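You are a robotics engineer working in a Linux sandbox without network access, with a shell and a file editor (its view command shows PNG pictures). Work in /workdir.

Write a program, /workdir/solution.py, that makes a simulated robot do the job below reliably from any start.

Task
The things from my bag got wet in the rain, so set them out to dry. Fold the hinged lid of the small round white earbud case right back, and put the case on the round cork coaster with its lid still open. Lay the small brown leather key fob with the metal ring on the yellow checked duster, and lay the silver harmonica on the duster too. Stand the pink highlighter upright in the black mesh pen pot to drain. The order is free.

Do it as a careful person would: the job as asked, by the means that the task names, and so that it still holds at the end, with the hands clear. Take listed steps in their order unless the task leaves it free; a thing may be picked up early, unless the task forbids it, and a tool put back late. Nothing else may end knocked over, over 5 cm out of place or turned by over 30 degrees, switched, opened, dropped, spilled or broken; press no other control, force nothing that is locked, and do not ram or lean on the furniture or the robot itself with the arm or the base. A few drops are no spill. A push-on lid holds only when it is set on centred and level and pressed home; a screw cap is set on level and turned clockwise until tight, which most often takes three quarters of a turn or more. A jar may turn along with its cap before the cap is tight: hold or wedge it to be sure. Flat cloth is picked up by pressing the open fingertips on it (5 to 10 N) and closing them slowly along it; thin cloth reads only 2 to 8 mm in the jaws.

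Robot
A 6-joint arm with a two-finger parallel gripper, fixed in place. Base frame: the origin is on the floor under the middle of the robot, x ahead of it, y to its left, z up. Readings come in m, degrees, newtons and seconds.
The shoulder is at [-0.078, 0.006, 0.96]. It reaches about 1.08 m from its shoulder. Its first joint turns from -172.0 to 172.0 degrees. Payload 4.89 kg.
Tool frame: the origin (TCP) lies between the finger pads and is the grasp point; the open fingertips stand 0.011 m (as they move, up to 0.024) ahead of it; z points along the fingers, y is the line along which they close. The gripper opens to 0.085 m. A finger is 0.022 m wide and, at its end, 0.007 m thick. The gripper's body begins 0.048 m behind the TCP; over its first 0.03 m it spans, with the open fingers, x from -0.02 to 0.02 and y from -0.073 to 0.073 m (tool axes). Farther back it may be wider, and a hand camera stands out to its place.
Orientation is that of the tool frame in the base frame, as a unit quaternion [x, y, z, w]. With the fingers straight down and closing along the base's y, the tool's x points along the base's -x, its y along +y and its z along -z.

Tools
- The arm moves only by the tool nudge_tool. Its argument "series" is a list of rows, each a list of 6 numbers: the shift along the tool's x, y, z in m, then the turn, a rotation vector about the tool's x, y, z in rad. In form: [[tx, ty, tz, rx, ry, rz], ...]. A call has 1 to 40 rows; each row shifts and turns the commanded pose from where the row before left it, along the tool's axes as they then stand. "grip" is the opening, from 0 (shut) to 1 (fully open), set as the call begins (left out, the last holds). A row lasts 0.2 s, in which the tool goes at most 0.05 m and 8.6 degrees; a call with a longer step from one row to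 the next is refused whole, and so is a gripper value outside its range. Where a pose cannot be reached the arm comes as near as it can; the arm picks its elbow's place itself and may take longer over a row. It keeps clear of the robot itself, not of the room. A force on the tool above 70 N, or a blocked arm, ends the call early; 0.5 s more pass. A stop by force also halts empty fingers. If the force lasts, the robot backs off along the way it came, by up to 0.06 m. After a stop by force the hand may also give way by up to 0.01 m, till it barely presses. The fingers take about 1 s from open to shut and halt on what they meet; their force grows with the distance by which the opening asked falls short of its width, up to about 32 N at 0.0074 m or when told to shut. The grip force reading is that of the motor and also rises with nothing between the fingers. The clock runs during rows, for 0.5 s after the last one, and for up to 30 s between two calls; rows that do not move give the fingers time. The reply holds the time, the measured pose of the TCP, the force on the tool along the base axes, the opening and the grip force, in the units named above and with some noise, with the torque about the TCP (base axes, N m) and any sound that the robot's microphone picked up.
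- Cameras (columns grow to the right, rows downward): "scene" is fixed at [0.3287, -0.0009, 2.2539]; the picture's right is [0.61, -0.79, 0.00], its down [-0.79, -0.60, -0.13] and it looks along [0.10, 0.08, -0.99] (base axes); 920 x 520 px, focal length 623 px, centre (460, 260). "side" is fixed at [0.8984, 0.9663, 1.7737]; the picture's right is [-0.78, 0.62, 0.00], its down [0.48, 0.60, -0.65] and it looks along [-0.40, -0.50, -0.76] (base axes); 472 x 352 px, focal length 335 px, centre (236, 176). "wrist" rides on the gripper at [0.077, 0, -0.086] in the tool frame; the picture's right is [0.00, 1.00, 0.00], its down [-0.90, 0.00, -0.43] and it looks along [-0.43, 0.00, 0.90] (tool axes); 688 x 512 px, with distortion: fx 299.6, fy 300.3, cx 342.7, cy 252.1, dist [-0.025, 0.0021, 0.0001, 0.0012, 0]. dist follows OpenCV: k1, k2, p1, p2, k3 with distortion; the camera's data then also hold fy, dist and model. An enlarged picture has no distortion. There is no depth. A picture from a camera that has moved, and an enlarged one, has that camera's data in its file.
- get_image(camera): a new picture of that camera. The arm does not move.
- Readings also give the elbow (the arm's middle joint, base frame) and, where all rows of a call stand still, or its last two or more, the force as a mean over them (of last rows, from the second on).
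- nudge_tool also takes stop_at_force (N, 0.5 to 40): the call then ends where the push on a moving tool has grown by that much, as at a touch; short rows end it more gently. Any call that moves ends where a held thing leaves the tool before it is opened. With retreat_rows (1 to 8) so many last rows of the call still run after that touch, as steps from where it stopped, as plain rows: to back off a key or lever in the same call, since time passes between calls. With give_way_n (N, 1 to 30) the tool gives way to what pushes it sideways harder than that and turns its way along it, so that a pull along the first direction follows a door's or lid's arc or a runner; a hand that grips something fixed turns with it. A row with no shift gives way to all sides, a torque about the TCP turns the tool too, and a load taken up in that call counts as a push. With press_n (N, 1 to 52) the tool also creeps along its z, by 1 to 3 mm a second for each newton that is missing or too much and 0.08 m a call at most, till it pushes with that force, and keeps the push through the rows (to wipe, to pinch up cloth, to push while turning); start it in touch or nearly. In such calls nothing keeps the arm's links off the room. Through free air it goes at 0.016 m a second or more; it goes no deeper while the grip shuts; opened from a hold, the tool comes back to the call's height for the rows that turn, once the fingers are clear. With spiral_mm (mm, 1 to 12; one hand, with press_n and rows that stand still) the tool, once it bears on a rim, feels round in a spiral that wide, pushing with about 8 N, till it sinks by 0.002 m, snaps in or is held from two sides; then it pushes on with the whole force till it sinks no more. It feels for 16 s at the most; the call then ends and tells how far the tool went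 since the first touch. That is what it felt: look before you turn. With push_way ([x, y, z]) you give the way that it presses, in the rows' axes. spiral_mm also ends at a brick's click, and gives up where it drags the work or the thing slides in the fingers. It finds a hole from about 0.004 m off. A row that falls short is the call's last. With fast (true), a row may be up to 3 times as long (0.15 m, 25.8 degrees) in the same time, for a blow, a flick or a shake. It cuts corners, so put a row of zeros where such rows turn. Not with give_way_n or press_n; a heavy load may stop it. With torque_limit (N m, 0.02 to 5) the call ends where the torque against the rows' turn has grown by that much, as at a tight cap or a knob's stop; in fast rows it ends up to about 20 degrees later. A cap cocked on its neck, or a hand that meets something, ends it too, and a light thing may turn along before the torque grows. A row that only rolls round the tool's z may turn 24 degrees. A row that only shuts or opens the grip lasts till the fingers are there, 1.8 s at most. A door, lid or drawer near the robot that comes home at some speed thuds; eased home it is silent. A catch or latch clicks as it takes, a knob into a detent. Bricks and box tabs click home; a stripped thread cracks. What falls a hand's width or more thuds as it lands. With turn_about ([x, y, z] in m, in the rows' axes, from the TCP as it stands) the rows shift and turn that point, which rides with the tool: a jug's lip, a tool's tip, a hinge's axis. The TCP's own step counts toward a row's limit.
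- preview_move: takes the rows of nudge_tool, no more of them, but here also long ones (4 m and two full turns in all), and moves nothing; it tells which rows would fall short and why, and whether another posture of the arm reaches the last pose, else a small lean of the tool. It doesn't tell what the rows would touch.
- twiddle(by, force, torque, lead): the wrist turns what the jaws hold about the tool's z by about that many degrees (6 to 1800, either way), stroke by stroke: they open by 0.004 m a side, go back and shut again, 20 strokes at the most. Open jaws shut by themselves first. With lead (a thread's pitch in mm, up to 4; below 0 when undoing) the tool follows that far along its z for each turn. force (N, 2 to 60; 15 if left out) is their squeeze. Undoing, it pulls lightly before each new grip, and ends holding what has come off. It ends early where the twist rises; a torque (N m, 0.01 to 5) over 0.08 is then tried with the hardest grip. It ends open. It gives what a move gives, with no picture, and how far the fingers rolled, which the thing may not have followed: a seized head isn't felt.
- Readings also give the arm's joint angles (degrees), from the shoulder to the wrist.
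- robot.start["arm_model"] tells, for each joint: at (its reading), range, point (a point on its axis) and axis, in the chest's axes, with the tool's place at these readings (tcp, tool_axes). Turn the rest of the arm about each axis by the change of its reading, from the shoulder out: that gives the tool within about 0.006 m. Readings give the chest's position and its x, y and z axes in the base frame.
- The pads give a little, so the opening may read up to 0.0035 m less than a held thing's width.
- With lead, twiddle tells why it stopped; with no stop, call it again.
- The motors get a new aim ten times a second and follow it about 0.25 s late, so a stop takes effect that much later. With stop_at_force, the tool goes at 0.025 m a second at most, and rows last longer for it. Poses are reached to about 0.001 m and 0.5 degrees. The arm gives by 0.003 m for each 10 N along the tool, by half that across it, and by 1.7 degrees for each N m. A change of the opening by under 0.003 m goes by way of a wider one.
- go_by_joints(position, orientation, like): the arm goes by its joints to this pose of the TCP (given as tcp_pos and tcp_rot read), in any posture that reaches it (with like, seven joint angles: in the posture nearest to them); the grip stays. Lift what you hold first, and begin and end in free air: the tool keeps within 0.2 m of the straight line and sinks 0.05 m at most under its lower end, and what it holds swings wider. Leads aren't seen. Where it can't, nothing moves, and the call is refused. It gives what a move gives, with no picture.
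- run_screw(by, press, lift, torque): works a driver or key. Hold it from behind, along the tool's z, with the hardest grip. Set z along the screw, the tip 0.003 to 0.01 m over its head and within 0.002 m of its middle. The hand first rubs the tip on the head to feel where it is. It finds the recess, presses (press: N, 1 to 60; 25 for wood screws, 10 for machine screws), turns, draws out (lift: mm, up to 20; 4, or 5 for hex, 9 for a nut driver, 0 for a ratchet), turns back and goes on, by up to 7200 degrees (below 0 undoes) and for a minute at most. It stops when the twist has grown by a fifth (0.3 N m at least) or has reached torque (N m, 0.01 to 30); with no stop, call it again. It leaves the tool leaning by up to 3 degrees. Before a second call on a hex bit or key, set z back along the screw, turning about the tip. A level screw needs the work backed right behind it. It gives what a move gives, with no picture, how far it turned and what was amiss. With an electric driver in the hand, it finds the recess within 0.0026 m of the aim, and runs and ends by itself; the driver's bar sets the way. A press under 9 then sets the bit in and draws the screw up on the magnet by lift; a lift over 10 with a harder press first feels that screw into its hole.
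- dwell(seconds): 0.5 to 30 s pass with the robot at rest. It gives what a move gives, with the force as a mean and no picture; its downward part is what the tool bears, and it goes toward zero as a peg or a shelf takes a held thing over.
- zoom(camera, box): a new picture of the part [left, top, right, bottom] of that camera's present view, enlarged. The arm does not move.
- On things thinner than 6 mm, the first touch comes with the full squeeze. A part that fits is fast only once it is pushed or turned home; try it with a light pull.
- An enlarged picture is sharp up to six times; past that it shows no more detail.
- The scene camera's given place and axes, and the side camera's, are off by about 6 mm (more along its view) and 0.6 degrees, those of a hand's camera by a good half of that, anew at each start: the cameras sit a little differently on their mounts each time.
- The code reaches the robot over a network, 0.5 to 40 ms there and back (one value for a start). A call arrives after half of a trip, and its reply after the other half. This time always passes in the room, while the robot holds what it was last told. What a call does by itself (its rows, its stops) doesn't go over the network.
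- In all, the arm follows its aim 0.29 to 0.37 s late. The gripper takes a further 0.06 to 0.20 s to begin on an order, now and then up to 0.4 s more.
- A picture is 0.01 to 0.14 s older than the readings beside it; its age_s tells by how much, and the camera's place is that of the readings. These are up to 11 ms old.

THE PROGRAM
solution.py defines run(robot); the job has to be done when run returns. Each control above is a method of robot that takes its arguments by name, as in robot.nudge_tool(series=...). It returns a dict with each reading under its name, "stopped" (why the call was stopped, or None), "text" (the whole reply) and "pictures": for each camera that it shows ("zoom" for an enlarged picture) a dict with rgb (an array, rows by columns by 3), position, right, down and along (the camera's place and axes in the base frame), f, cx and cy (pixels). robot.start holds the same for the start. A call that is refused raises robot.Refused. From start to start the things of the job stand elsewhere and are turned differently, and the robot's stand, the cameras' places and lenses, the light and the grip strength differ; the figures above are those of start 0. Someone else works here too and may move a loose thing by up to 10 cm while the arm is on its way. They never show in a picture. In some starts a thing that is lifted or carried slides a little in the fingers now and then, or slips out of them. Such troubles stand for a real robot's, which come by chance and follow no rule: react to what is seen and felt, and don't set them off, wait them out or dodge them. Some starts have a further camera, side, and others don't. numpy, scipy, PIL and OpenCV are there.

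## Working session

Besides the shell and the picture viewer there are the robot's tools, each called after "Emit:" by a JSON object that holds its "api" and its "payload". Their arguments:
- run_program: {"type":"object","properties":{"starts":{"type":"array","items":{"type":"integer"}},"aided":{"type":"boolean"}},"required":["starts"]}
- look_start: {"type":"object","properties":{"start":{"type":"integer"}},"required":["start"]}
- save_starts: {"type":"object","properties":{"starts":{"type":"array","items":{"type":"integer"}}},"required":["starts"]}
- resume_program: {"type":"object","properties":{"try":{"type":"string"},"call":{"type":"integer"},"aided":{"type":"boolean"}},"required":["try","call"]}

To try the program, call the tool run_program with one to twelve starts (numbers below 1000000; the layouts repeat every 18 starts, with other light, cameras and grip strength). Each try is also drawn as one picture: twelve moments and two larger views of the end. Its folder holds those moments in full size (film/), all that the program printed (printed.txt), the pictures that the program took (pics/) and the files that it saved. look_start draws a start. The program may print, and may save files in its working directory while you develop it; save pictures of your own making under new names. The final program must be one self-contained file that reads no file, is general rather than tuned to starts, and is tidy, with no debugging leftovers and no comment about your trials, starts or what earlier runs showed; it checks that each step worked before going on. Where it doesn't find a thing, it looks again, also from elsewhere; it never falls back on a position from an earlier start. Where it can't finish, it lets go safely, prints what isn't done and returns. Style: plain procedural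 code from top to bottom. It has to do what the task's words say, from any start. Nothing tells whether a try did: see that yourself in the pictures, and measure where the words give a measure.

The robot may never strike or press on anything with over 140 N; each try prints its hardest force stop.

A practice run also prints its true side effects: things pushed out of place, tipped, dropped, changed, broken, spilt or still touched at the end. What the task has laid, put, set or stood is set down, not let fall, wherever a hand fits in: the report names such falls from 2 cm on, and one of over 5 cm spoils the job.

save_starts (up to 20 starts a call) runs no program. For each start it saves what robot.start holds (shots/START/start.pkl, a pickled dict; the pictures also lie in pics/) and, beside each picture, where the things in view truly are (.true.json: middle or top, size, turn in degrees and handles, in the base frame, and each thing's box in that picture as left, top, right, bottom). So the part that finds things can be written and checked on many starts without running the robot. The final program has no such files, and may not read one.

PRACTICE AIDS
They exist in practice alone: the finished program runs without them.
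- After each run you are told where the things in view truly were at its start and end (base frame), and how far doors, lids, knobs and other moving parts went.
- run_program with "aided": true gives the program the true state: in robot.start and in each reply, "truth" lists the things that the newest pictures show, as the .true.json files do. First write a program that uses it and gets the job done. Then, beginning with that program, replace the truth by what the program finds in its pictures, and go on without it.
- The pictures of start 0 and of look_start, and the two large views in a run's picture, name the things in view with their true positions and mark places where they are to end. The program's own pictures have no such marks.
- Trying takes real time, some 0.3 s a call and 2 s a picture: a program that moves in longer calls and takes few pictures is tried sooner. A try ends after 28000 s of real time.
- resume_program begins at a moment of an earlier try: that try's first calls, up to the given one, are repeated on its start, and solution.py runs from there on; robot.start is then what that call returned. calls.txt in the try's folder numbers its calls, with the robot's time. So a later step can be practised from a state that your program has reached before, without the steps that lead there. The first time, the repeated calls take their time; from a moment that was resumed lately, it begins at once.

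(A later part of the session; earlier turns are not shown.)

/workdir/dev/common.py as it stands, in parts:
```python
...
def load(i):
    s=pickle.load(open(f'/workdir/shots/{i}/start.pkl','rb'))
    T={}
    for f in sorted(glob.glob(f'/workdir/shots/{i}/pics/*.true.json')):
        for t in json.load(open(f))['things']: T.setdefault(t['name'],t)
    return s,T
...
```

View /workdir/runs/033_start75/film.png

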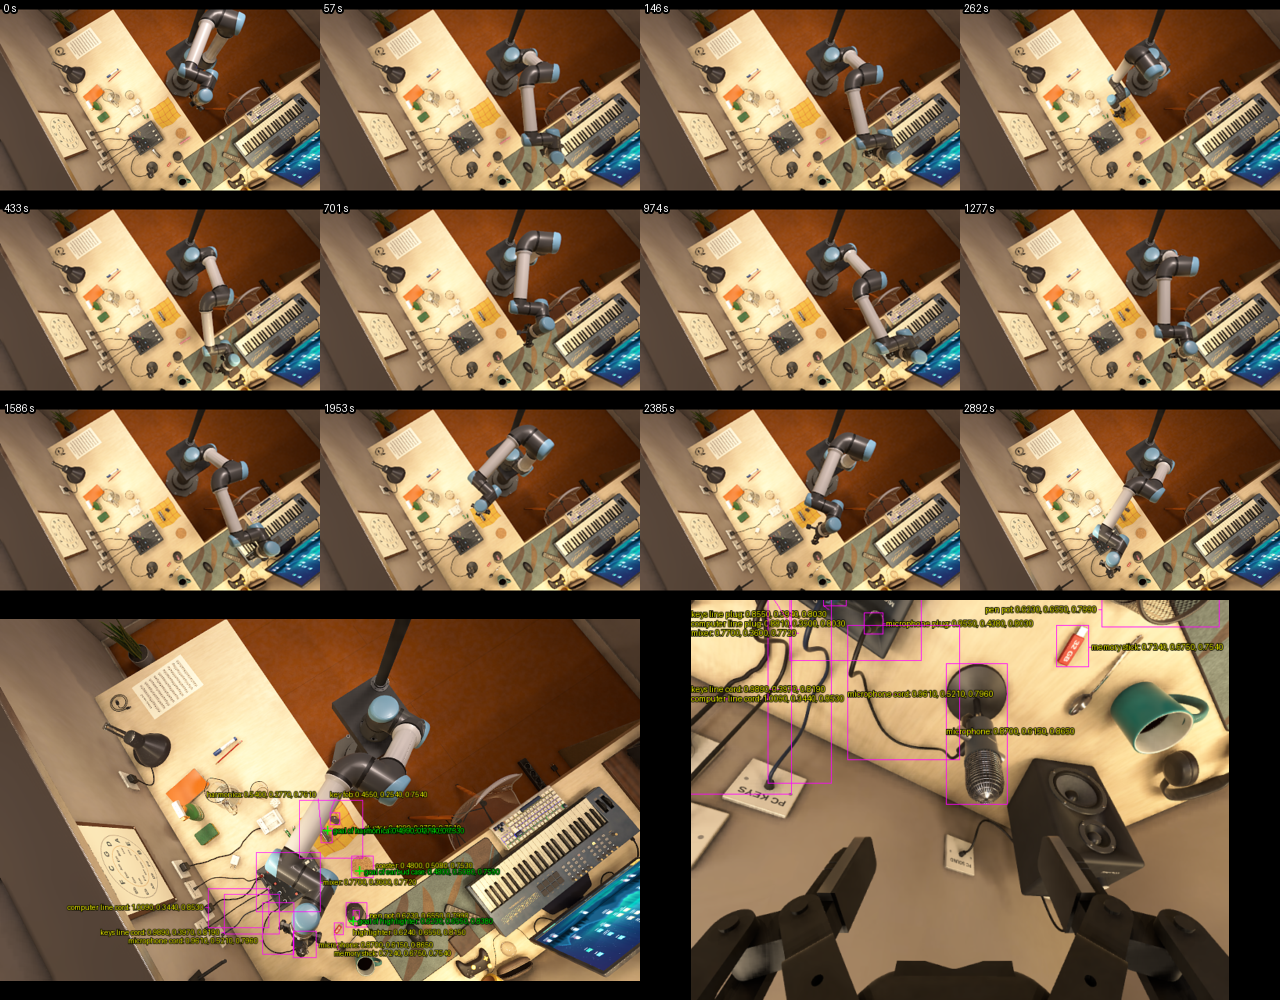

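```bash
cd /workdir/dev && ls ../runs/033_start75 && ls ../runs/033_start75/pics | wc -l && head -c 1500 ../runs/033_start75/calls.txt; cat lib.py; cat p9_dev.py
```

```text
calls.txt
film
film.png
pics
printed.txt
solution.py
1576
1 0.2 s preview_move
2 8.8 s nudge_tool
3 10.7 s nudge_tool
4 10.7 s get_image
5 10.8 s preview_move
6 13.0 s nudge_tool
7 13.1 s get_image
8 13.2 s preview_move
9 15.4 s nudge_tool
10 15.4 s get_image
11 15.5 s preview_move
12 17.8 s nudge_tool
13 17.8 s get_image
14 17.9 s preview_move
15 20.1 s nudge_tool
16 20.1 s get_image
17 20.3 s preview_move
18 22.5 s nudge_tool
19 22.5 s get_image
20 22.6 s preview_move
21 24.9 s nudge_tool
22 24.9 s get_image
23 25.0 s preview_move
24 27.2 s nudge_tool
25 27.3 s get_image
26 27.4 s preview_move
27 29.6 s nudge_tool
28 29.6 s get_image
29 29.7 s preview_move
30 32.0 s nudge_tool
31 32.0 s get_image
32 32.1 s preview_move
33 38.0 s nudge_tool
34 38.0 s get_image
35 38.1 s preview_move
36 40.2 s nudge_tool
37 40.2 s get_image
38 40.3 s preview_move
39 42.3 s nudge_tool
40 42.3 s get_image
41 42.4 s preview_move
42 44.5 s nudge_tool
43 44.5 s get_image
44 44.6 s preview_move
45 46.6 s nudge_tool
46 46.7 s get_image
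47 46.8 s preview_move
48 48.8 s nudge_tool
49 48.8 s get_image
50 48.9 s preview_move
51 51.0 s nudge_tool
52 51.0 s get_image
53 51.1 s preview_move
54 53.1 s nudge_tool
55 53.1 s get_image
56 53.3 s preview_move
57 55.3 s nudge_tool
58 55.3 s get_image
59 55.4 s preview_move
60 57.5 s nudge_tool
61 57.5 s get_image
62 57.6 s preview_move
63 59.6 s nudge_tool
64 59.6 s get_image
65 59.8 s preview_move
66 61.8 s nudge_tool
67 61.8 s get_image
68 62.0 s preview_move
69 65.8 s nudge_tool
70 65.8 s get_image
71 65.9 s preview_import glob,pickle,sys,time
src=''.join(open(f).read() for f in sorted(glob.glob('/workdir/dev/p[0-8]_*.py')))
exec(compile(src,'sol','exec'))
open('/tmp/sol_concat.py','w').write(src)
np.set_printoptions(precision=4,suppress=True,linewidth=170)
def log(*a): print(*a)
def error(*a): return ''
def sketch(*a): pass
from common import save,grid as tile
def load_run(d):
    D=pickle.load(open(glob.glob(f'/workdir/runs/{d}*/data.pkl')[0],'rb'))
    vars(world).update(D['world'])
    if len(D['views'])>21: world.wood=wood_shades([V(d) for d in D['views'][:22]])
    return D['views']
def V(d):
    v=SimpleNamespace(**d); v.rgb=cv2.imdecode(d['rgb'],1); v.clear=cv2.imdecode(d['clear'],0); return v
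def true_pose(n,T):
    t=T[n]; P=shift(t['centre'])@turn(Z,t['yaw'])
    return P@{CASE: shift([0,0,-.0135])@turn(Z,-90),FOB:shift([0,.013,0]),COASTER:shift([0,0,-.003]),POT:shift([0,0,-.049])}.get(n,np.eye(4))
def unmount(v,m):
    v.axes=v.axes@cv2.Rodrigues(-m[3:])[0]; v.eye=v.eye-v.axes@m[:3]
def crop(v,pts,size=300,k0=1.25,over=None):
    uv=pixels(v,pts); c=(uv.min(0)+uv.max(0))/2; k=size/(k0*np.ptp(uv,axis=0).max())
    im=cv2.warpAffine(v.rgb,np.array([[k,0,size/2-k*c[0]],[0,k,size/2-k*c[1]]]),(size,size),flags=cv2.INTER_CUBIC)
    if over is not None:
        for p in (pixels(v,over)-c)*k+size/2: cv2.circle(im,tuple(np.int32(p*8)),5,(0,255,0),-1,cv2.LINE_AA,3)
    return im
def scan_at(D,call):
    ds=[d for d in D if call-12<d['call']<=call][-6:]
    return SimpleNamespace(wide=[V(d) for d in ds[0::2]],close=[V(d) for d in ds[1::2]],truth=ds[-1]['truth'])
def fits_in(run):
    import re
    out=[];last=0
    for l in open(glob.glob(f'/workdir/runs/{run}*/log.txt')[0]):
        if l[0]!='#': continue
        m=re.match(r'#(\d+) \S+ fit (\D+) (\[\S+\]).*score (\S+) colour (\S+)(?: ERR \[(\S+)\] (\S+))?',l); c=int(l.split()[0][1:])
        if m: out.append(SimpleNamespace(call=c,name=m[2],pos=np.array(eval(m[3])),score=float(m[4]),ok=bool(m[6]) and np.linalg.norm(eval(m[6]))<8,scan=c-last>=10,line=l))
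        last=c
    return out
def overview(D):
    vs=[V(d) for d in D[:22]]
    for v in vs: remount(v,world.mount)
    return vs
def mapim(h=None):
    h = obstacles() if h is None else h; c = cv2.applyColorMap(np.uint8(np.sqrt(np.clip(h / .25, 0, 1)) * 255), cv2.COLORMAP_TURBO); c[~world.solid & (h == 0)] = 128
    return cv2.resize(c[340:590, 340:580][::-1,:,::-1], None, fx=1.6, fy=1.6, interpolation=cv2.INTER_NEAREST)
exec(open('/workdir/dev/p9_dev.py').read().split('def _true(')[0].split('flush=True)')[1])
def with_points(s):
    s.points=surface_points(stereo_pairs(s.wide+s.wide[:1])); return s
true_case=_case


import pickle, time, os
_L = open("log.txt", "w"); _T = {}; _K = []; _S = []; _t = [0, 0]; _first = {}
def _f(a):
    if isinstance(a, np.ndarray): return str(np.round(a.astype(float), 4 if abs(a).max() < 3 else 1).tolist()).replace(" ", "")
    if isinstance(a, (float, np.floating)): return "%.4g" % a
    return str(a)
def log(*a): print("#%d %.0fs" % tuple(_t), *map(_f, a), file=_L, flush=True)
def _case(T):
    t, l = T[CASE], T[CASE + " lid"]; y = -unit(np.array(l['axis'], float)); c = np.array(t['centre'])
    a = unit(np.cross(y, (.3, .2, .9))); B = np.eye(4); B[:3, :3] = np.c_[a, y, np.cross(a, y)]
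    Ps = [shift(c) @ B @ turn(Y, k) @ shift(-.0135 * Z) for k in np.arange(0, 360, .5)]
    return min(Ps, key=lambda P: np.linalg.norm(moved(P, HINGE) - l['pivot']) ** 2 * 1e6 + (lean(P[:3, 2]) - t['tilt']) ** 2)
def _true(n):
    t = _T[n]; P = shift(t['centre']) @ turn(Z, t['yaw'])
    if n == CASE and t['tilt'] > 1: return _case(_T)
    return P @ {CASE: shift([0, 0, -.0135]) @ turn(Z, -90), FOB: shift([0, .013, 0]), COASTER: shift([0, 0, -.003]), POT: shift([0, 0, -.049])}.get(n, np.eye(4))
def error(n, fit):
    if n not in _T: return ""
    P = _true(n)
    return "ERR " + _f(np.round((fit.pose - P)[:3, 3] * 1000, 1)) + " %.1f tilt %s" % (wrapped(heading(fit.pose[:3, 0]) - heading(P[:3, 0])) * (n not in (POT, COASTER)), _T[n]['tilt']) + (" lid %s" % _T.get(CASE + " lid", {}).get("now") if n == CASE else "")
def keep(view):
    d = dict(vars(view)); d['rgb'] = cv2.imencode('.jpg', view.rgb, [1, 97, cv2.IMWRITE_JPEG_SAMPLING_FACTOR, cv2.IMWRITE_JPEG_SAMPLING_FACTOR_444])[1]; d['clear'] = cv2.imencode('.png', view.clear)[1]
    d.update(call=_t[0], tcp=world.tcp, width=world.width, truth=dict(_T), held=world.held and dict(vars(world.held)), things={k: dict(vars(v)) for k, v in world.things.items()}); _K.append(d)
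def sketch(n, views, f, size=240):
    v = views[0]; uv = pixels(v, visible_edges(n, f.pose, f.lid, v.eye)[0])
    c = (uv.min(0) + uv.max(0)) / 2; k = size / (1.3 * np.ptp(uv, axis=0).max())
    im = v.rgb.copy(); im[..., 2][v.clear == 0] |= 96
    im = cv2.warpAffine(im, np.array([[k, 0, size / 2 - k * c[0]], [0, k, size / 2 - k * c[1]]]), (size, size))
    for p in (uv - c) * k + size / 2: cv2.circle(im, tuple(np.int32(p * 8)), 5, (0, 255, 0), -1, cv2.LINE_AA, 3)
    cv2.putText(im, "#%d %.2f" % (_t[0], f.score), (3, 14), 0, .5, (0, 255, 255), 1); _S.append(im)
def inhand(robot, tag):
    h = world.held; world.held = None
    v = hand_view(robot, np.vstack(moved(world.tcp @ h.pose, load_points(h)) + corners(.012, .012, .012)[:, None])); world.held = h; _K[-1]['held'] = dict(vars(h)); _K[-1]['tag'] = tag
    f = SimpleNamespace(pose=world.tcp @ h.pose, lid=h.lid, score=0)
    log("inhand", tag, world.width, error(h.name, f))
    if tag == "arrived": sketch(h.name, [v], f)
class _Proxy:
    def __init__(s, r): s.r = r; s.start = r.start; s.Refused = r.Refused; s.note(r.start)
    def note(s, r):
        _t[1] = r.get("t", _t[1])
        for t in r.get("truth") or []:
            n = t["name"]
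            if n in _T and n != "aa battery" and "lid" not in n and np.linalg.norm(np.subtract(t["centre"], _T[n]["centre"])) > .006 and not (getattr(world, "held", None) and world.held.name == n) and (n in getattr(world, "things", {}) or n not in getattr(world, "handled", ())):
                log("MOVED", n, _T[n]["centre"], _T[n].get("yaw"), t["centre"], t.get("yaw"), t.get("tilt"), "last seen", _T[n]["call"], "tcp", world.tcp[:3, 3])
            _T[n] = dict(t, call=_t[0])
        for l in r["text"].split("\n"):
            if "sound" in l or "hear" in l or "thud" in l: log("SOUND", l)
        return r
    def __getattr__(s, k):
        def call(**kw):
            _t[0] += 1
            if _t[0] > 2500: raise SystemError("too many calls")
            return s.note(getattr(s.r, k)(**kw))
        return call
_run = run
def run(robot):
    try: _run(_Proxy(robot))
    finally:
        log("cpu", time.process_time(), "undone", world.undone, {n: (_T[n]["centre"], _T[n]["tilt"]) for n in GOALS if n in _T})
        pickle.dump(dict(views=_K, world={k: v for k, v in vars(world).items() if k not in ("overview",)}), open("data.pkl", "wb"))
        _S.extend([np.zeros((240, 240, 3), np.uint8)] * (-len(_S) % 8))
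        if _S: cv2.imwrite("fits.jpg", np.vstack([np.hstack(_S[i:i + 8]) for i in range(0, len(_S), 8)])[..., ::-1])
        h = obstacles(); c = cv2.applyColorMap(np.uint8(np.sqrt(np.clip(h / .25, 0, 1)) * 255), cv2.COLORMAP_TURBO); c[~world.solid & (h == 0)] = 128
        cv2.imwrite("map.png", cv2.resize(c[310:620, 290:600][::-1], None, fx=2, fy=2, interpolation=cv2.INTER_NEAREST))
```

```bash
cd /workdir/runs/033_start75 && ls pics | head -8; cat pics/$(ls pics | grep json | sed -n 5p); awk '{print $4}' calls.txt | sort | uniq -c; cat /workdir/dev/p6_look.py
```

```text
000_scene.json
000_scene.png
000_side.json
000_side.png
000_wrist.json
000_wrist.png
005_wrist.json
005_wrist.png
{"position": [0.1566, 0.6119, 1.2497], "right": [-0.1485, -0.929, -0.3389], "down": [-0.9647, 0.0608, 0.256], "along": [-0.2173, 0.365, -0.9053], "f": 299.6, "cx": 342.7, "cy": 252.1, "fy": 300.3, "dist": [-0.025, 0.0021, 0.0001, 0.0012, 0], "model": "radial", "age_s": 0.032}    503 get_image
    573 nudge_tool
    507 preview_move
    282 zoom
# ---------------------------------------------------------------- looking

def hand_view(robot, points=None, past_load=True):
    """A picture of the hand camera; with points, an enlarged one of the part that shows them."""
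    if points is None:
        view = as_view(robot.get_image(camera="wrist")["pictures"]["wrist"])
    else:
        spots = pixels(world.camera, moved(world.camera_tcp @ np.linalg.inv(world.tcp), points))
        size = np.array(world.camera.clear.shape[::-1])
        half = size / 2 * np.clip((np.ptp(spots, axis=0) / size).max(), 1 / 6, 0.9)
        middle = np.clip((spots.min(0) + spots.max(0)) / 2, half, size - half)
        box = [int(edge) for edge in np.r_[middle - half, middle + half]]
        view = as_view(robot.zoom(camera="wrist", box=box)["pictures"]["zoom"])
    remount(view, world.mount)
    for piece in finger_blocks(world.width) + [corners(0.038, 0.04, 0.001) - 0.066 * Z]:
        blank_out(view, moved(world.tcp, piece))
    if world.held and past_load:
        blank_out(view, moved(world.tcp @ world.held.pose, load_points(world.held)))
    keep(view)  #DEV
    return view


def camera_at(eye, yaw, pitch=0, roll=0):
    """The tool pose that puts the hand camera at a point; `yaw` is the side on which it rides."""
    return shift(eye) @ turn(Z, yaw) @ POINTING_DOWN @ turn(X, roll) @ turn(Y, pitch) @ shift(-CAMERA)


def on_arc(bearing, radius, height):
    return np.r_[world.base[:2], world.desk + height] + turn(Z, bearing)[:3, 0] * radius


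def sweep(robot, bearings, radius, height, outward):
    """Pictures from an arc round the robot, with the picture's long side across the arc."""
    side = 1 if bearings[-1] > bearings[0] else -1
    views = []
    for bearing in bearings:
        eye = on_arc(bearing, radius, height)
        travel(robot, camera_at(eye, bearing + 90 * side, 10, -outward * side), grip=1)
        views.append(hand_view(robot))
    return views


def tilted_views(robot):
    """Pictures with the hand camera turned and tilted in all directions."""
    views = []
    for number, bearing in enumerate(np.linspace(70, 30, 9)):
        way = np.radians(100 * number)
        travel(robot, camera_at(on_arc(bearing, 0.58, 0.44), bearing + 90 + 22 * number,
                                12 + 26 * np.cos(way), 25 * np.sin(way)))
        views.append(hand_view(robot))
    return views


def survey(robot):
    """Look over the desk; calibrate the hand camera and measure the desk's height the first time."""
    rows = [sweep(robot, np.linspace(90, 10, 10), 0.62, 0.5, 20),
            sweep(robot, np.linspace(20, 90, 12), 0.76, 0.4, 0)]
    if not world.overview:
        world.wood = wood_shades(rows[0] + rows[1])
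        world.mount = camera_mount(rows[0] + rows[1] + tilted_views(robot))
        for view in rows[0] + rows[1]:
            remount(view, world.mount)
    points = surface_points(stereo_pairs(rows[0]) + stereo_pairs(rows[1]))
    if not world.overview:
        levels = []
        for view in rows[1]:
            some = points[None, ::len(points) // 30000 + 1]
            rgb, shown = sample(view, some)
            levels.append(some[shown & (np.abs(against_wood(rgb, world.wood)) < (0.04, 0.05, 0.3)).all(2), 2])
        world.desk = np.median(np.concatenate(levels))
        log("desk", world.desk, world.wood[100, :2], world.wood[100, 2])  #DEV
    world.heights[:] = 0
    add_to_map(points)
    clear_known_things()
    world.overview = rows[0] + rows[1]
    return world.overview


def viewpoints(spot, slant):
    """Three poses from which the hand camera looks down on a spot; none if it is out of reach."""
    bearing = heading(spot - world.base)
    for extra, side in itertools.product((0, 5, -5, 10, -10, 15, -15, 20, -20, 25, 30), (180, 100, 260)):
        frame = shift(spot) @ turn(Z, bearing + side)
        back = 0.39 * np.tan(np.radians(9 + slant + extra))
        poses = [camera_at(moved(frame, np.array([back + x, y, 0.39])), bearing + side, -slant - extra)
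                 for x, y in ((-0.025, -0.05), (0.05, 0), (-0.025, 0.05))]
        if all(joints_for(pose) is not None for pose in poses):
            return poses
    return []


def scan(robot, name, spot, slant=0):
    """Look at a spot from three sides: whole pictures, enlarged ones and the surface points."""
    poses = viewpoints(spot, slant)
    if not poses:
        raise RuntimeError(f"the hand camera cannot be brought over the {name}")
    half = {FOB: 0.055, CASE: 0.065}.get(name, 0.085)
    frame = shift(spot + Z * LOOKS[name].top / 2) @ turn(Z, heading(spot - world.base))
    seen = SimpleNamespace(wide=[], close=[])
    for pose in poses:
        travel(robot, pose)
        if world.width < FULL_OPENING - 0.005 and not world.held:
            set_opening(robot, FULL_OPENING, 1)
        seen.wide.append(hand_view(robot))
        if name != DUSTER:
            seen.close.append(hand_view(robot, moved(frame, corners(half, half, 0))))
    seen.points = surface_points(stereo_pairs(seen.wide + seen.wide[:1]))
    return seen


def ground_level(points, name, pose, lid):
    """The height of what a thing stands on: the coaster, or else the low surface points round it."""
    if name != COASTER and COASTER in world.things:
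        coaster = world.things[COASTER].pose[:3, 3]
        if np.linalg.norm((middle_of(name, pose) - coaster)[:2]) < 0.045:
            return coaster[2] + LOOKS[COASTER].top
    body = moved(pose, body_points(name, lid))
    around = footprint(body, 0.024) & ~footprint(body, 0.008)
    levels = points[around[cells(points)] & (np.abs(points[:, 2] - world.desk - 0.003) < 0.008), 2]
    return np.median(levels) if len(levels) > 30 else world.desk


def colour_shares(name, views, fit):
    """How well the views have a thing's colour within its outline, and just outside it."""
    body = {FOB: leather() / 1000, POT: ring(0.0385, 0.004)}.get(name, body_points(name, fit.lid))
    within, around = [np.zeros(1)], [np.zeros(1)]
    for view in views:
        zones = np.zeros_like(view.clear)
        for zone, margin in enumerate((0.016, 0.005, 0), 1):
            grown = np.vstack(moved(fit.pose, body) + ring(margin, 0, 8)[:, None])
            cv2.fillConvexPoly(zones, cv2.convexHull(np.int32(pixels(view, grown))), zone)
        within.append(likeness(name, view.rgb[zones * view.clear == 3], world.wood))
        around.append(likeness(name, view.rgb[zones * view.clear == 1], world.wood))
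    return np.concatenate(within).mean(), np.concatenate(around).mean()


def believable(name, views, fit):
    within, around = colour_shares(name, views, fit)
    log("fit", name, fit.pose[:3, 3], heading(fit.pose[:3, 0]), "lean %.0f" % lean(fit.pose[:3, 2]), "lid", fit.lid, "around %.2f" % around, "score %.2f" % fit.score, "colour %.2f" % within, error(name, fit))  #DEV
    sketch(name, views, fit)  #DEV
    return fit.score + (within - around) / 4 > 0.6 and (within > 0.12 or fit.score > 0.7)


def fit_duster(views, spot):
    """The duster's middle and outline, if the views show it whole near a spot."""
    step = 0.002
    grid = level_grid(spot, 280, step)
    yellow = mosaic(views, grid, lambda rgb: likeness(DUSTER, rgb, world.wood))
    patches, _ = ndimage.label(cv2.GaussianBlur(yellow, (0, 0), 2) > 0.4)
    sizes = np.bincount(patches.ravel(), minlength=2)[1:]
    cloth = ndimage.binary_fill_holes(patches == sizes.argmax() + 1)
    log("duster", cloth.sum() * step ** 2, grid[cloth].mean(0))  #DEV
    if cloth.sum() * step ** 2 < 0.025 or np.linalg.norm(grid[cloth].mean(0) - spot) > 0.04:
        return None
    return SimpleNamespace(pose=shift(grid[cloth].mean(0)), lid=0,
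                           outline=grid[cloth & ~ndimage.binary_erosion(cloth)])


def turned_to_hinge(views, pose):
    """A shut case is round but for its hinge pin: turn its pose till the pin is where the rim looks odd."""
    rim = moved(pose, np.array([ring(-radius, HINGE[2], 360)[:-1] for radius in (0.0195, 0.02)]))
    shade = np.log(np.float32(np.vstack([sample(view, rim)[0] for view in views])) + 20)
    odd = np.abs(shade - ndimage.median_filter(shade, (1, 91, 1), mode="wrap")).sum((0, 2))
    return pose @ turn(Z, ndimage.uniform_filter1d(odd, 29, mode="wrap").argmax())


def fit_thing(name, seen, spot):
    """A thing's pose in a scan of a spot, or None if it is not there."""
    if name == DUSTER:
        return fit_duster(seen.wide, spot)
    fits = []
    for fallen in (False, True) if name == CASE else (False,):
        for pose, lid, doubt in rough_fits(name, seen.close, spot, resting_poses(name, fallen), 0.04):
            level = ground_level(seen.points, name, pose, lid)
            sight = seen.close[1].eye - pose[:3, 3]
            pose = shift(sight * (level - spot[2]) / sight[2]) @ pose
            fit = refined(name, seen.close, pose, lid, ANYHOW if fallen else ON_DESK)
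            fits.append((fit.score - doubt, fit))
        fit = max(fits, key=lambda entry: entry[0])[1]
        if fit.score > 0.72:
            break
    if name == CASE and fit.lid < LID_CATCH:
        fit.pose, fit.lid = turned_to_hinge(seen.close, fit.pose), 0
    return fit if believable(name, seen.close, fit) else None


def further_views(robot, nearby):
    """One set of pictures after another in which to search for a thing."""
    if nearby:
        yield nearby
    else:
        yield world.overview
    yield survey(robot)
    yield [as_view(robot.get_image(camera="scene")["pictures"]["scene"], fixed=True)]


def note_place(name, pose):
    world.last_place[name] = np.r_[middle_of(name, pose)[:2], world.desk + 0.002]


def look_for(robot, name, spot):
    """Scan a spot for a thing and note it down if it is there."""
    seen = scan(robot, name, spot)
    seen.fit = fit_thing(name, seen, spot)
    if seen.fit:
        world.things[name] = seen.fit
        world.measured.add(name)
        note_place(name, seen.fit.pose)
    add_to_map(seen.points)
    clear_known_things()
    return seen


def locate(robot, name):
    """Find and measure a thing: where it was last, else near there, else anywhere."""
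    if name in world.measured:
        return
    tried, nearby = [], []
    if name in world.last_place:
        seen = look_for(robot, name, world.last_place[name])
        if seen.fit:
            return
        nearby = seen.wide
        world.things.pop(name, None)
    for views in further_views(robot, nearby):
        for spot in likely_spots(name, views):
            if sum(np.linalg.norm(spot - other) < 0.02 for other in tried) < 2 and viewpoints(spot, 0):
                tried.append(spot)
                if look_for(robot, name, spot).fit:
                    return
    raise LookupError(f"the {name} was not found")


def still_there(robot, name):
    """Check from where the hand now is that a thing has not been moved, and correct its place."""
    thing = world.things[name]
    if name == DUSTER:
        rgb, shown = sample(hand_view(robot), level_grid(thing.pose[:3, 3], 35, 0.005))
        log("duster there", shown.mean(), (likeness(DUSTER, rgb[shown], world.wood) > 0.3).mean())  #DEV
        return shown.any() and (likeness(DUSTER, rgb[shown], world.wood) > 0.3).mean() > 0.7
    margin = corners(0.015, 0.015, 0)[:, None]
    views = [hand_view(robot, np.vstack(thing_points(name) + margin))]
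    free = UNTURNED if name == CASE and thing.lid < LID_CATCH else ON_DESK
    fit = max((refined(name, views, thing.pose, thing.lid, free, widths) for widths in (WIDE, NARROW)),
              key=lambda fit: fit.score)
    believable(name, views, fit)  #DEV
    if fit.score < 0.48 or gap(fit.pose, thing.pose)[0] > 0.006:
        return False
    world.things[name] = fit
    return True


def pivots(held):
    """The poses, in the tool's frame, into which a held thing may swing between the pads."""
    contact = Z * (fingertip(world.width) - 0.007)
    return np.array([turn(Y, angle, contact) @ held.pose for angle in range(-90, 91, 5)])


def slid_pose(view, held):
    """A held thing's new pose in the tool's frame, if a picture clearly shows it to have slid."""
    # The search runs in a frame that has the thing at its origin and the camera straight above.
    middle = moved(world.tcp, Z * fingertip(world.width))
    up = unit(view.eye - middle)
    across = unit(np.cross(world.tcp[:3, 1], up))
    frame = shift(middle)
    frame[:3, :3] = np.c_[across, np.cross(up, across), up]
    frame = shift(Z * LOOKS[held.name].level) @ np.linalg.inv(frame)
    view.eye, view.axes, tool = moved(frame, view.eye), frame[:3, :3] @ view.axes, frame @ world.tcp
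    before = max((refined(held.name, [view], tool @ held.pose, lid, HELD_FAST, NARROW)
                  for lid in np.arange(held.lid, -1, -4)[:7]), key=lambda fit: fit.score)
    ways = [(poses, held.lid, 0) for poses in np.array_split(tool @ pivots(held), 12)]
    fits = [refined(held.name, [view], pose, lid, PIVOTED)
            for pose, lid, _ in rough_fits(held.name, [view], np.zeros(3), ways, 0.016)]
    log("in hand", held.name, before.score, before.lid, [(round(f.score, 2), round(f.matched / (before.matched + 1e-6), 2)) for f in fits if f.score > before.score + .03])  #DEV
    fits = [fit for fit in fits if fit.score > before.score + 0.06 and fit.matched > 0.9 * before.matched]
    return np.linalg.inv(tool) @ max(fits, key=lambda fit: fit.matched * fit.score ** 4).pose if fits else None
```

```bash
cd /workdir/dev && cat p5_move.py p4_map.py
```

```text
# ---------------------------------------------------------------- the arm

ARM_RADIUS = 0.06
JOINT_LIMITS = np.array([(-160, -35, -9, 7, -30, 12, -173), (160, 105, 9, 145, 240, 168, 173)])
JOINT_MARGINS = np.array([(5, 26, 0, 12, 5, 8, 6), (-5, -4, 0, -12, -5, -8, -6)])


def in_work_area(points):
    """Whether points lie in the part of the desk that the arm can work on."""
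    offset = np.moveaxis(points - world.base, -1, 0)
    return (np.abs(np.hypot(offset[0], offset[1]) - 0.72) < 0.38) & (np.abs(heading(offset) - 50) < 45)


def arm_pose(joints):
    """The tool's pose at these joint angles, and each joint's axis and place."""
    model, pose = world.arm, shift(world.chest)
    axes, places = [], []
    for axis, point, angle in zip(model["axis"], np.array(model["point"]), joints - model["at"]):
        axes.append(pose[:3, :3] @ axis)
        places.append(moved(pose, point))
        pose = pose @ turn(axis, angle, point)
    tool = shift(model["tcp"])
    tool[:3, :3] = np.transpose(model["tool_axes"])
    return pose @ tool, np.array(axes), np.array(places)


def joints_for(pose, spare=1.0, seed=None):
    """The joint angles, elbow up, for a pose; None if they are not `spare` within their limits."""
    bearing = heading(pose[:3, 3] - world.base) - 8
    joints = np.array([bearing, 30, 0, 85, 115, 90, wrapped(bearing + 180 - heading(pose[:3, 0]))]
                      if seed is None else seed, float)
    for _ in range(30):
        reached, axes, places = arm_pose(joints)
        error = np.r_[(pose - reached)[:3, 3], 0.3 * reached[:3, :3] @ twist(reached, pose)]
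        if np.linalg.norm(error) < 5e-4:
            joints[6] = wrapped(joints[6]) if seed is None else joints[6]
            low, high = JOINT_LIMITS + spare * JOINT_MARGINS
            return joints if ((low < joints) & (joints < high)).all() else None
        slopes = np.c_[np.cross(axes, reached[:3, 3] - places), 0.3 * axes].T
        change = np.degrees(slopes.T @ np.linalg.solve(slopes @ slopes.T + 1e-4 * np.eye(6), error))
        joints += change * min(1, 20 / np.abs(change).max())
    return None


def arm_clearance(room, joints):
    """How far the forearm and the wrist stay above what is under them."""
    pose, _, places = arm_pose(joints)
    chain = np.vstack([places[3:6], moved(pose, -0.242 * Z)])
    points = np.vstack([np.linspace(a, b, 5) for a, b in zip(chain, chain[1:])])
    return (points[:, 2] - room.far[cells(points)]).min() - ARM_RADIUS


def take_readings(reply):
    world.tcp = shift(reply["tcp_pos"])
    world.tcp[:3, :3] = Rotation.from_quat(reply["tcp_rot"]).as_matrix()
    world.joints = np.array(reply["joint angles"])
    world.width = reply["width"]


def between(a, b, share, turn_share=None):
    rotation = turn(twist(a, b), np.degrees(share if turn_share is None else turn_share))
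    return shift((b - a)[:3, 3] * share) @ a @ rotation


def rows_through(poses):
    return [np.r_[a[:3, :3].T @ (b - a)[:3, 3], twist(a, b)].tolist() for a, b in zip(poses, poses[1:])]


def follow(robot, path, step=0.04, pause=0, **options):
    """Move the tool through the poses of a path; tell whether it got to the end."""
    poses = [world.aim]
    for goal in path:
        start = poses[-1]
        distance, angle = gap(start, goal)
        count = int(max(distance / step, angle / 8)) + 1
        poses += [between(start, goal, (k + 1) / count) for k in range(count)]
    poses += poses[-1:] * pause
    for first in range(1, len(poses), 40):
        leg = [world.aim] + poses[first:first + 40]
        reply = robot.nudge_tool(series=rows_through(leg), **options)
        take_readings(reply)
        distance, angle = gap(leg[-1], world.tcp)
        if reply["stopped"] or distance > 0.008 or angle > 3 or "out of reach" in reply["text"]:
            # Rows are relative to the commanded pose, so find out where that was left.
            passed = [between(a, b, share) for a, b in zip(leg, leg[1:]) for share in np.linspace(0, 1, 21)]
            nearest = min(passed, key=lambda pose: np.dot(gap(pose, world.tcp), (1000, 1)))
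            on_path = np.dot(gap(nearest, world.tcp), (1000, 1)) < 4
            log("short", reply["stopped"], on_path, distance, angle, reply["wrist_force"], [l for l in reply["text"].split("\n") if "reach" in l or "sound" in l or "heard" in l])  #DEV
            world.aim, world.steady = (nearest, world.steady) if on_path else (world.tcp, 1)
            return False
        world.aim = leg[-1]
        if gap(leg[0], leg[-1])[0] > 0.02:
            world.steady += 1
            world.aim = between(world.aim, world.tcp, 0.3, 1 / world.steady)
    return True


def set_opening(robot, opening, pause=2):
    take_readings(robot.nudge_tool(series=[[0.0] * 6] * pause, grip=float(min(1, opening / FULL_OPENING))))


def lower_to(robot, pose, force=4):
    """Feel the way to a pose; tell whether something was touched before it."""
    return not follow(robot, [pose], step=0.004, stop_at_force=force)


def press_down(robot, force, drag=np.zeros(3)):
    """Bear straight down with a force for a moment, drawing the tool along by `drag` meanwhile."""
    rows = rows_through([world.aim, shift(drag / 8) @ world.aim]) * 8
    take_readings(robot.nudge_tool(series=rows, press_n=force, push_way=(-world.aim[2, :3]).tolist()))
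    world.aim = shift(drag + Z * (world.tcp[2, 3] - 0.0003 * force - world.aim[2, 3])) @ world.aim


def routes(room, goal):
    """Paths to a pose that clear the obstacles, the best first.

    A load is taken round things rather than over them, and stays over the desk.
    """
    end = joints_for(goal, 0)
    if end is None:
        return []
    points = hand_points(round(world.width + 0.002, 2))
    load = np.zeros(3)
    if world.held:
        load = world.held.pose[:3, 3]
        points = np.vstack([points, moved(world.held.pose, load_points(world.held))])
    count = int(np.clip(max(gap(world.aim, goal)[0] / 0.02, np.abs(end - world.joints).max() / 7), 4, 36))
    shares = np.linspace(0, 1, count)
    plain = [arm_pose(world.joints + (end - world.joints) * share)[0] for share in shares]
    plain[0], plain[-1] = world.aim, goal
    aside = unit(np.cross(Z, (goal - world.aim)[:3, 3] + 1e-6 * X))
    bends = itertools.product(np.linspace(-0.16, 0.16, 9), np.linspace(-0.08, 0.08, 5)) if world.held else [(0, 0)]
    desk = ndimage.binary_erosion(ndimage.binary_closing(world.solid, iterations=3), iterations=9)
    found = []
    for (bow, wave), inward in itertools.product(bends, (0, 0.05, -0.05, 0.12)):
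        path = np.array(plain)
        path[:, :3, 3] += np.outer(bow * np.sin(np.pi * shares) + wave * np.sin(2 * np.pi * shares), aside)
        path[:, :3, 3] -= unit((path[:, :3, 3] - world.base) * (1, 1, 0)) * inward * np.sin(np.pi * shares)[:, None]
        swept = points @ path[:, :3, :3].transpose(0, 2, 1) + path[:, None, :3, 3]
        needed = path[:, 2, 3] + (room.near[cells(swept)] + 0.02 - swept[..., 2]).max(1)
        needed = ndimage.maximum_filter1d(needed, 3)
        if not world.held:
            needed = np.maximum(needed, path[:, 2, 3])
        path[:, 2, 3] = np.minimum(np.maximum.accumulate(needed), np.maximum.accumulate(needed[::-1])[::-1])
        track = path[:, :3, :3] @ load + path[:, :3, 3]
        risk = 1
        if world.held:
            risk = (1 + 25 * (track[:, 2] - world.desk) + 12 * ~desk[cells(track)]
                    + 6 * (room.near[cells(track)] > world.desk + 0.012))[1:]
        found.append(((np.linalg.norm(np.diff(track, axis=0), axis=1) * risk).sum(), list(path) + [goal]))
    return [path for _, path in sorted(found, key=lambda route: route[0])]


def can_follow(room, path):
    joints = world.joints
    for pose in path:
        joints = joints_for(pose, 0, joints)
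        if joints is None or arm_clearance(room, joints) < 0.004:
            return False
    return True


def travel(robot, goal, **options):
    """Bring the tool to a pose in free air."""
    room = surroundings()
    for path in itertools.islice((path for path in routes(room, goal) if can_follow(room, path)), 8):
        preview = robot.preview_move(series=rows_through([world.aim] + path))
        if "short by" not in preview["text"]:
            if not follow(robot, path, 0.03 if world.held else 0.045, pause=2, **options):
                raise RuntimeError("the arm was stopped on its way")
            return
        log("preview", preview["text"])  #DEV
    raise RuntimeError("there is no clear way for the arm")


# ---------------------------------------------------------------- spotting a thing

def mosaic(views, grid, measure):
    """A measure of the pictures on a grid, as a mean over the views that show each point."""
    total, seen = 0, 0.3
    for view in views:
        rgb, shown = sample(view, grid)
        total, seen = total + measure(rgb) * shown, seen + shown
    return total / seen


def likely_spots(name, views):
    """The places at which the views show a thing's colour and outline, the likeliest first."""
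    count, step = 800, 0.0016
    wood = wood_shades(views) if views[0].fixed else world.wood
    middle = np.mean([view.eye + view.axes[:, 2] * 0.2 for view in views], 0)
    foot = np.r_[middle[:2], world.desk + 0.002]
    grid, level = level_grid(foot, count, step), Z * LOOKS[name].level
    # The pot's colour is that of its floor, which shows through the mesh.
    colour = mosaic(views, grid + level * (name != POT), lambda rgb: likeness(name, rgb, wood))
    radius = {DUSTER: 0.05, COASTER: 0.02, POT: 0.015}.get(name, 0.006)
    score = cv2.GaussianBlur(colour, (0, 0), radius / step)
    if name != DUSTER:
        edges = mosaic(views, grid + level, lambda rgb: edge_field(rgb, 0.6, 0.04))
        spectrum = fft.fft2(blurred(np.complex64(edges), 0.7))
        match = 0
        for rests, lid, _ in resting_poses(name):
            for pose in shift(foot) @ rests[::3 if name == CASE else 2]:
                stencil = edge_stencil(name, pose, lid, foot + Z, foot + level, count, step)
                match = np.maximum(match, fft.ifft2(spectrum * stencil).real)
        score *= match * (1.05 - cv2.GaussianBlur(colour, (0, 0), (0.03 + radius) / step))
    standing = ndimage.median_filter(world.heights, 5)[cells(grid)]
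    if name not in (COASTER, DUSTER, POT):
        score /= 1 + (np.maximum(standing - LOOKS[name].top, 0) / 0.012) ** 2
    score *= in_work_area(grid)
    spots = []
    while len(spots) < 4 and score.max() > (0.4 if name == DUSTER else 0.04):
        spots.append(grid[np.unravel_index(score.argmax(), score.shape)].copy())
        log("spot", name, spots[-1], score.max())  #DEV
        score[np.linalg.norm(grid - spots[-1], axis=2) < 0.04 + 2 * radius] = 0
    return spots


# ---------------------------------------------------------------- calibration and the height map

CELL, CELLS, MAP_CORNER = 0.004, 650, -1.3


def camera_mount(views):
    """The hand camera's offset and turn on its mount: those that make matched features' rays meet."""
    sift = cv2.SIFT_create(1200, contrastThreshold=0.02, enable_precise_upscale=True)
    features = []
    for view in views:
        grey = cv2.cvtColor(view.rgb, cv2.COLOR_RGB2GRAY)
        keys, codes = sift.detectAndCompute(grey, cv2.erode(view.clear, np.ones((25, 25))))
        features.append((rays(view, [key.pt for key in keys]), codes))
    pairs, sights = [], []
    for i, j in itertools.combinations(range(len(views)), 2):
        if np.linalg.norm(views[i].eye - views[j].eye) < 0.45:
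            for best, second in cv2.BFMatcher().knnMatch(features[i][1], features[j][1], k=2):
                if best.distance < 0.7 * second.distance:
                    pairs.append((i, j))
                    sights.append((features[i][0][best.queryIdx], features[j][0][best.trainIdx]))
    pairs, sights = np.array(pairs), np.array(sights)
    axes, eyes = np.array([view.axes for view in views]), np.array([view.eye for view in views])
    usual = np.repeat([0.004, 0.006], 3)

    def misses(mount):
        between = np.diff((eyes + axes @ mount[:3])[pairs], axis=1)
        ways = np.einsum("nkij,nkj->nki", (axes @ cv2.Rodrigues(mount[3:])[0])[pairs], sights)
        skew = (between[:, 0] * np.cross(ways[:, 0], ways[:, 1])).sum(1)
        return np.r_[300 * skew / np.linalg.norm(np.cross(between, ways), axis=(1, 2)), mount / usual / 4]

    mount = np.zeros(6)
    for scale in (2, 0.25):
        mount = least_squares(misses, mount, loss="cauchy", f_scale=scale, x_scale=usual).x
    log("mount", mount * 1000, len(pairs), np.median(abs(misses(mount))))  #DEV
    return mount


def stereo_pair(a, b):
    """What two views from the same height both show: its points, and their heights as the first sees them."""
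    base = np.linalg.norm((b.eye - a.eye)[:2])
    along = (b.eye - a.eye) * (1, 1, 0) / base
    height = a.eye[2] - world.desk
    step, span, half = height / 245, 128, 240
    middle = (a.eye + b.eye) / 2 + (a.axes[:, 2] - 0.3 * a.axes[:, 1]) * height
    grid = (np.r_[middle[:2], world.desk] + np.arange(-half - span, half)[None, :, None] * step * along
            + np.arange(-half, half)[:, None, None] * step * np.cross(Z, along))
    (left, in_left), (right, in_right) = sample(a, grid), sample(b, grid)
    in_left, in_right = [ndimage.binary_erosion(shown, iterations=5) for shown in (in_left, in_right)]
    left, right = np.log(np.float32(left) + 25), np.log(np.float32(right) + 25)
    right += np.median((left - right)[in_left & in_right], 0)
    left, right = [np.uint8(np.clip((picture - 3.2) * 100, 0, 255)) for picture in (left, right)]
    matcher = cv2.StereoSGBM_create(-12, span, 5, P1=400, P2=2400, disp12MaxDiff=1, preFilterCap=31,
                                    uniquenessRatio=12, speckleWindowSize=50, speckleRange=1,
                                    mode=cv2.STEREO_SGBM_MODE_HH)
    parallax = matcher.compute(left, right) / 16
    row, column = np.nonzero((parallax > -11) & in_left)
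    parallax = parallax[row, column]
    twin = np.clip(np.round(column - parallax).astype(int), 0, grid.shape[1] - 1)
    alike = in_right[row, twin] & (np.abs(np.int16(left[row, column]) - right[row, twin]).max(1) < 25)
    row, column, apart = row[alike], column[alike], parallax[alike, None] * step
    points = grid[row, column] + (a.eye - grid[row, column]) * apart / (base + apart)
    levels = np.full(left.shape[:2], np.nan, np.float32)
    levels[row, column] = points[:, 2]
    return SimpleNamespace(points=points[(row + column) % 2 == 0], levels=levels, eye=a.eye,
                           corner=grid[0, 0].copy(), axes=np.c_[np.cross(Z, along), along] / step)


def stereo_pairs(views):
    return [stereo_pair(a, b) for a, b in zip(views, views[1:])]


def surface_points(pairs):
    """The points that several stereo pairs agree on, and that few others look right through."""
    points = np.vstack([pair.points for pair in pairs])
    agree, deny = 0, 0
    for pair in pairs:
        sight = points - pair.eye
        on_desk = pair.eye - pair.corner + sight * ((pair.corner - pair.eye)[2] / sight[:, 2:])
        cell = np.clip(np.round(on_desk @ pair.axes).astype(int), 0, np.array(pair.levels.shape) - 1)
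        above = points[:, 2] - pair.levels[cell[:, 0], cell[:, 1]]
        agree, deny = agree + (np.abs(above) < 0.004), deny + (above > 0.02)
    return points[(agree >= 2) & (deny < agree - 1)]


def cells(points):
    index = np.clip(np.round((points[..., :2] - MAP_CORNER) / CELL).astype(int), 0, CELLS - 1)
    return index[..., 1], index[..., 0]


def add_to_map(points):
    np.maximum.at(world.heights, cells(points), points[:, 2] - world.desk)
    world.solid[cells(points[points[:, 2] > world.desk - 0.004])] = True


def footprint(points, margin):
    """The cells under a convex body and within a margin of it."""
    covered = np.zeros((CELLS, CELLS), np.uint8)
    cv2.fillConvexPoly(covered, cv2.convexHull(np.int32(np.c_[cells(points)[::-1]])), 1)
    return widened(covered, margin) > 0


def widened(heights, margin):
    size = 2 * round(margin / CELL) + 1
    return cv2.dilate(heights, cv2.getStructuringElement(cv2.MORPH_ELLIPSE, (size, size)))


def thing_points(name):
    thing = world.things[name]
    return thing.outline if name == DUSTER else moved(thing.pose, body_points(name, thing.lid))


def clear_known_things():
    """Take the things of the job out of the height map: their models stand for them."""
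    for name in world.things.keys() - {DUSTER}:
        under = footprint(thing_points(name), 0.012) & (world.heights < LOOKS[name].top + 0.016)
        world.heights[under | footprint(thing_points(name), 0.02 if name == POT else 0.004)] = 0


def obstacles(*ignored):
    """The heights above the desk of all that stands on it, but for the named things."""
    patches, _ = ndimage.label(world.heights > 0.011, np.ones((3, 3)))
    heights = world.heights * (patches > 0) * (np.bincount(patches.ravel())[patches] > 7)
    # What is taller than a mug may go on, and spread out, above what the camera saw of it.
    tall = cv2.blur(np.float32(heights > 0.125), (5, 5)) > 0.2
    heights = np.maximum(heights, widened(np.float32(tall), 0.028) * 0.24)
    for name in world.things.keys() - {DUSTER, *ignored}:
        points = thing_points(name)
        heights = np.maximum(heights, footprint(points, 0) * (points[:, 2].max() - world.desk))
    return np.float32(heights)


def surroundings(*ignored):
    """The obstacles, made ready for asking how far something stays from them."""
    heights = obstacles(*ignored)
    lowest = cv2.erode(heights, np.ones((3, 3)))
    points = [np.zeros((1, 3))]
    for depth in np.arange(0, heights.max(), CELL):
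        row, column = np.nonzero((heights > 0) & (heights - depth >= lowest))
        points.append(np.c_[column * CELL + MAP_CORNER, row * CELL + MAP_CORNER,
                            world.desk + heights[row, column] - depth])
    return SimpleNamespace(tops=world.desk + heights, tree=cKDTree(np.vstack(points)),
                           near=world.desk + widened(heights, 0.016),
                           far=world.desk + widened(heights, ARM_RADIUS))


def clearance(room, points):
    """The least distance of points from the obstacles, up to 0.03; negative inside one."""
    tops = room.tops[cells(points)]
    depth = np.where(tops > world.desk + 0.001, tops - points[:, 2], -1).max()
    return -depth if depth > 0 else min(0.03, room.tree.query(points, distance_upper_bound=0.03)[0].min())
```

```bash
cd /workdir/dev && cat > sheet.py <<'E'
import sys,glob,json,cv2,numpy as np,os
run,a,b=sys.argv[1],int(sys.argv[2]),int(sys.argv[3]); mode=sys.argv[4] if len(sys.argv)>4 else 'all'; W=int(sys.argv[5]) if len(sys.argv)>5 else 200
fs=sorted(glob.glob(f'/workdir/runs/{run}/pics/*.png'),key=lambda f:int(os.path.basename(f).split('_')[0]))
ims=[]
for f in fs:
    n=int(os.path.basename(f).split('_')[0])-1
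    if not a<=n<=b: continue
    j=json.load(open(f[:-4]+'.json')); p=j['position']
    if mode=='low' and p[2]>1.1: continue
    if mode=='zoom' and 'zoom' not in f: continue
    im=cv2.resize(cv2.imread(f),(W,W*3//4),interpolation=cv2.INTER_AREA)
    t=f"{n} {p[0]:.2f},{p[1]:.2f},{p[2]:.2f}"
    cv2.putText(im,t,(2,12),0,.42,(0,0,0),3);cv2.putText(im,t,(2,12),0,.42,(0,255,255),1); ims.append(im)
C=1600//W
print(len(ims)); ims=ims[:C*(1500//(W*3//4))]
ims+=[np.zeros_like(ims[0])]*(-len(ims)%C)
cv2.imwrite('/tmp/s.png',np.vstack([np.hstack(ims[i:i+C]) for i in range(0,len(ims),C)]))
E
python3 sheet.py 033_start75 0 1900 low
```

```text
22
```

View /tmp/s.png

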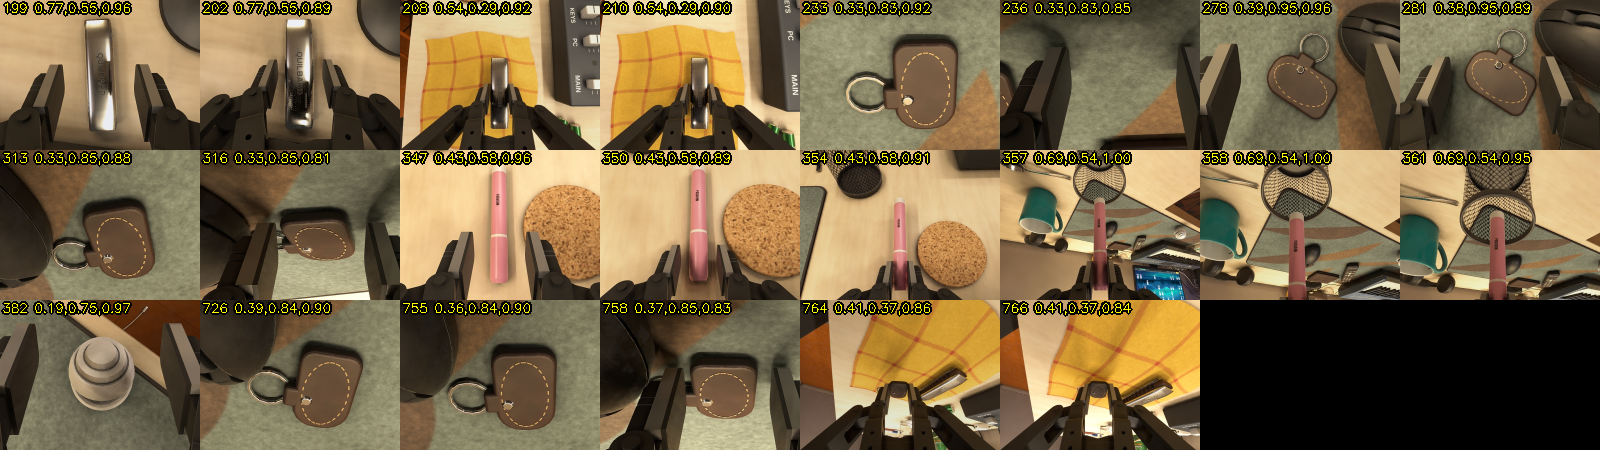

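```bash
cd /workdir/dev && sed -n 378,400p ../runs/033_start75/calls.txt | tr '\n' ';'; python3 sheet.py 033_start75 370 410 all 400; cp /tmp/s.png /tmp/s1.png; python3 sheet.py 033_start77 0 1900 low; cp /tmp/s.png /tmp/s2.png
```

```text
378 597.9 s get_image;379 597.9 s zoom;380 614.9 s preview_move;381 618.1 s nudge_tool;382 618.1 s get_image;383 618.2 s zoom;384 618.4 s preview_move;385 620.5 s nudge_tool;386 620.5 s get_image;387 620.5 s zoom;388 620.8 s preview_move;389 622.8 s nudge_tool;390 622.9 s get_image;391 622.9 s zoom;392 638.1 s preview_move;393 643.7 s nudge_tool;394 643.7 s get_image;395 643.8 s zoom;396 644.0 s preview_move;397 646.1 s nudge_tool;398 646.1 s get_image;399 646.1 s zoom;400 646.4 s preview_move;15
57
```

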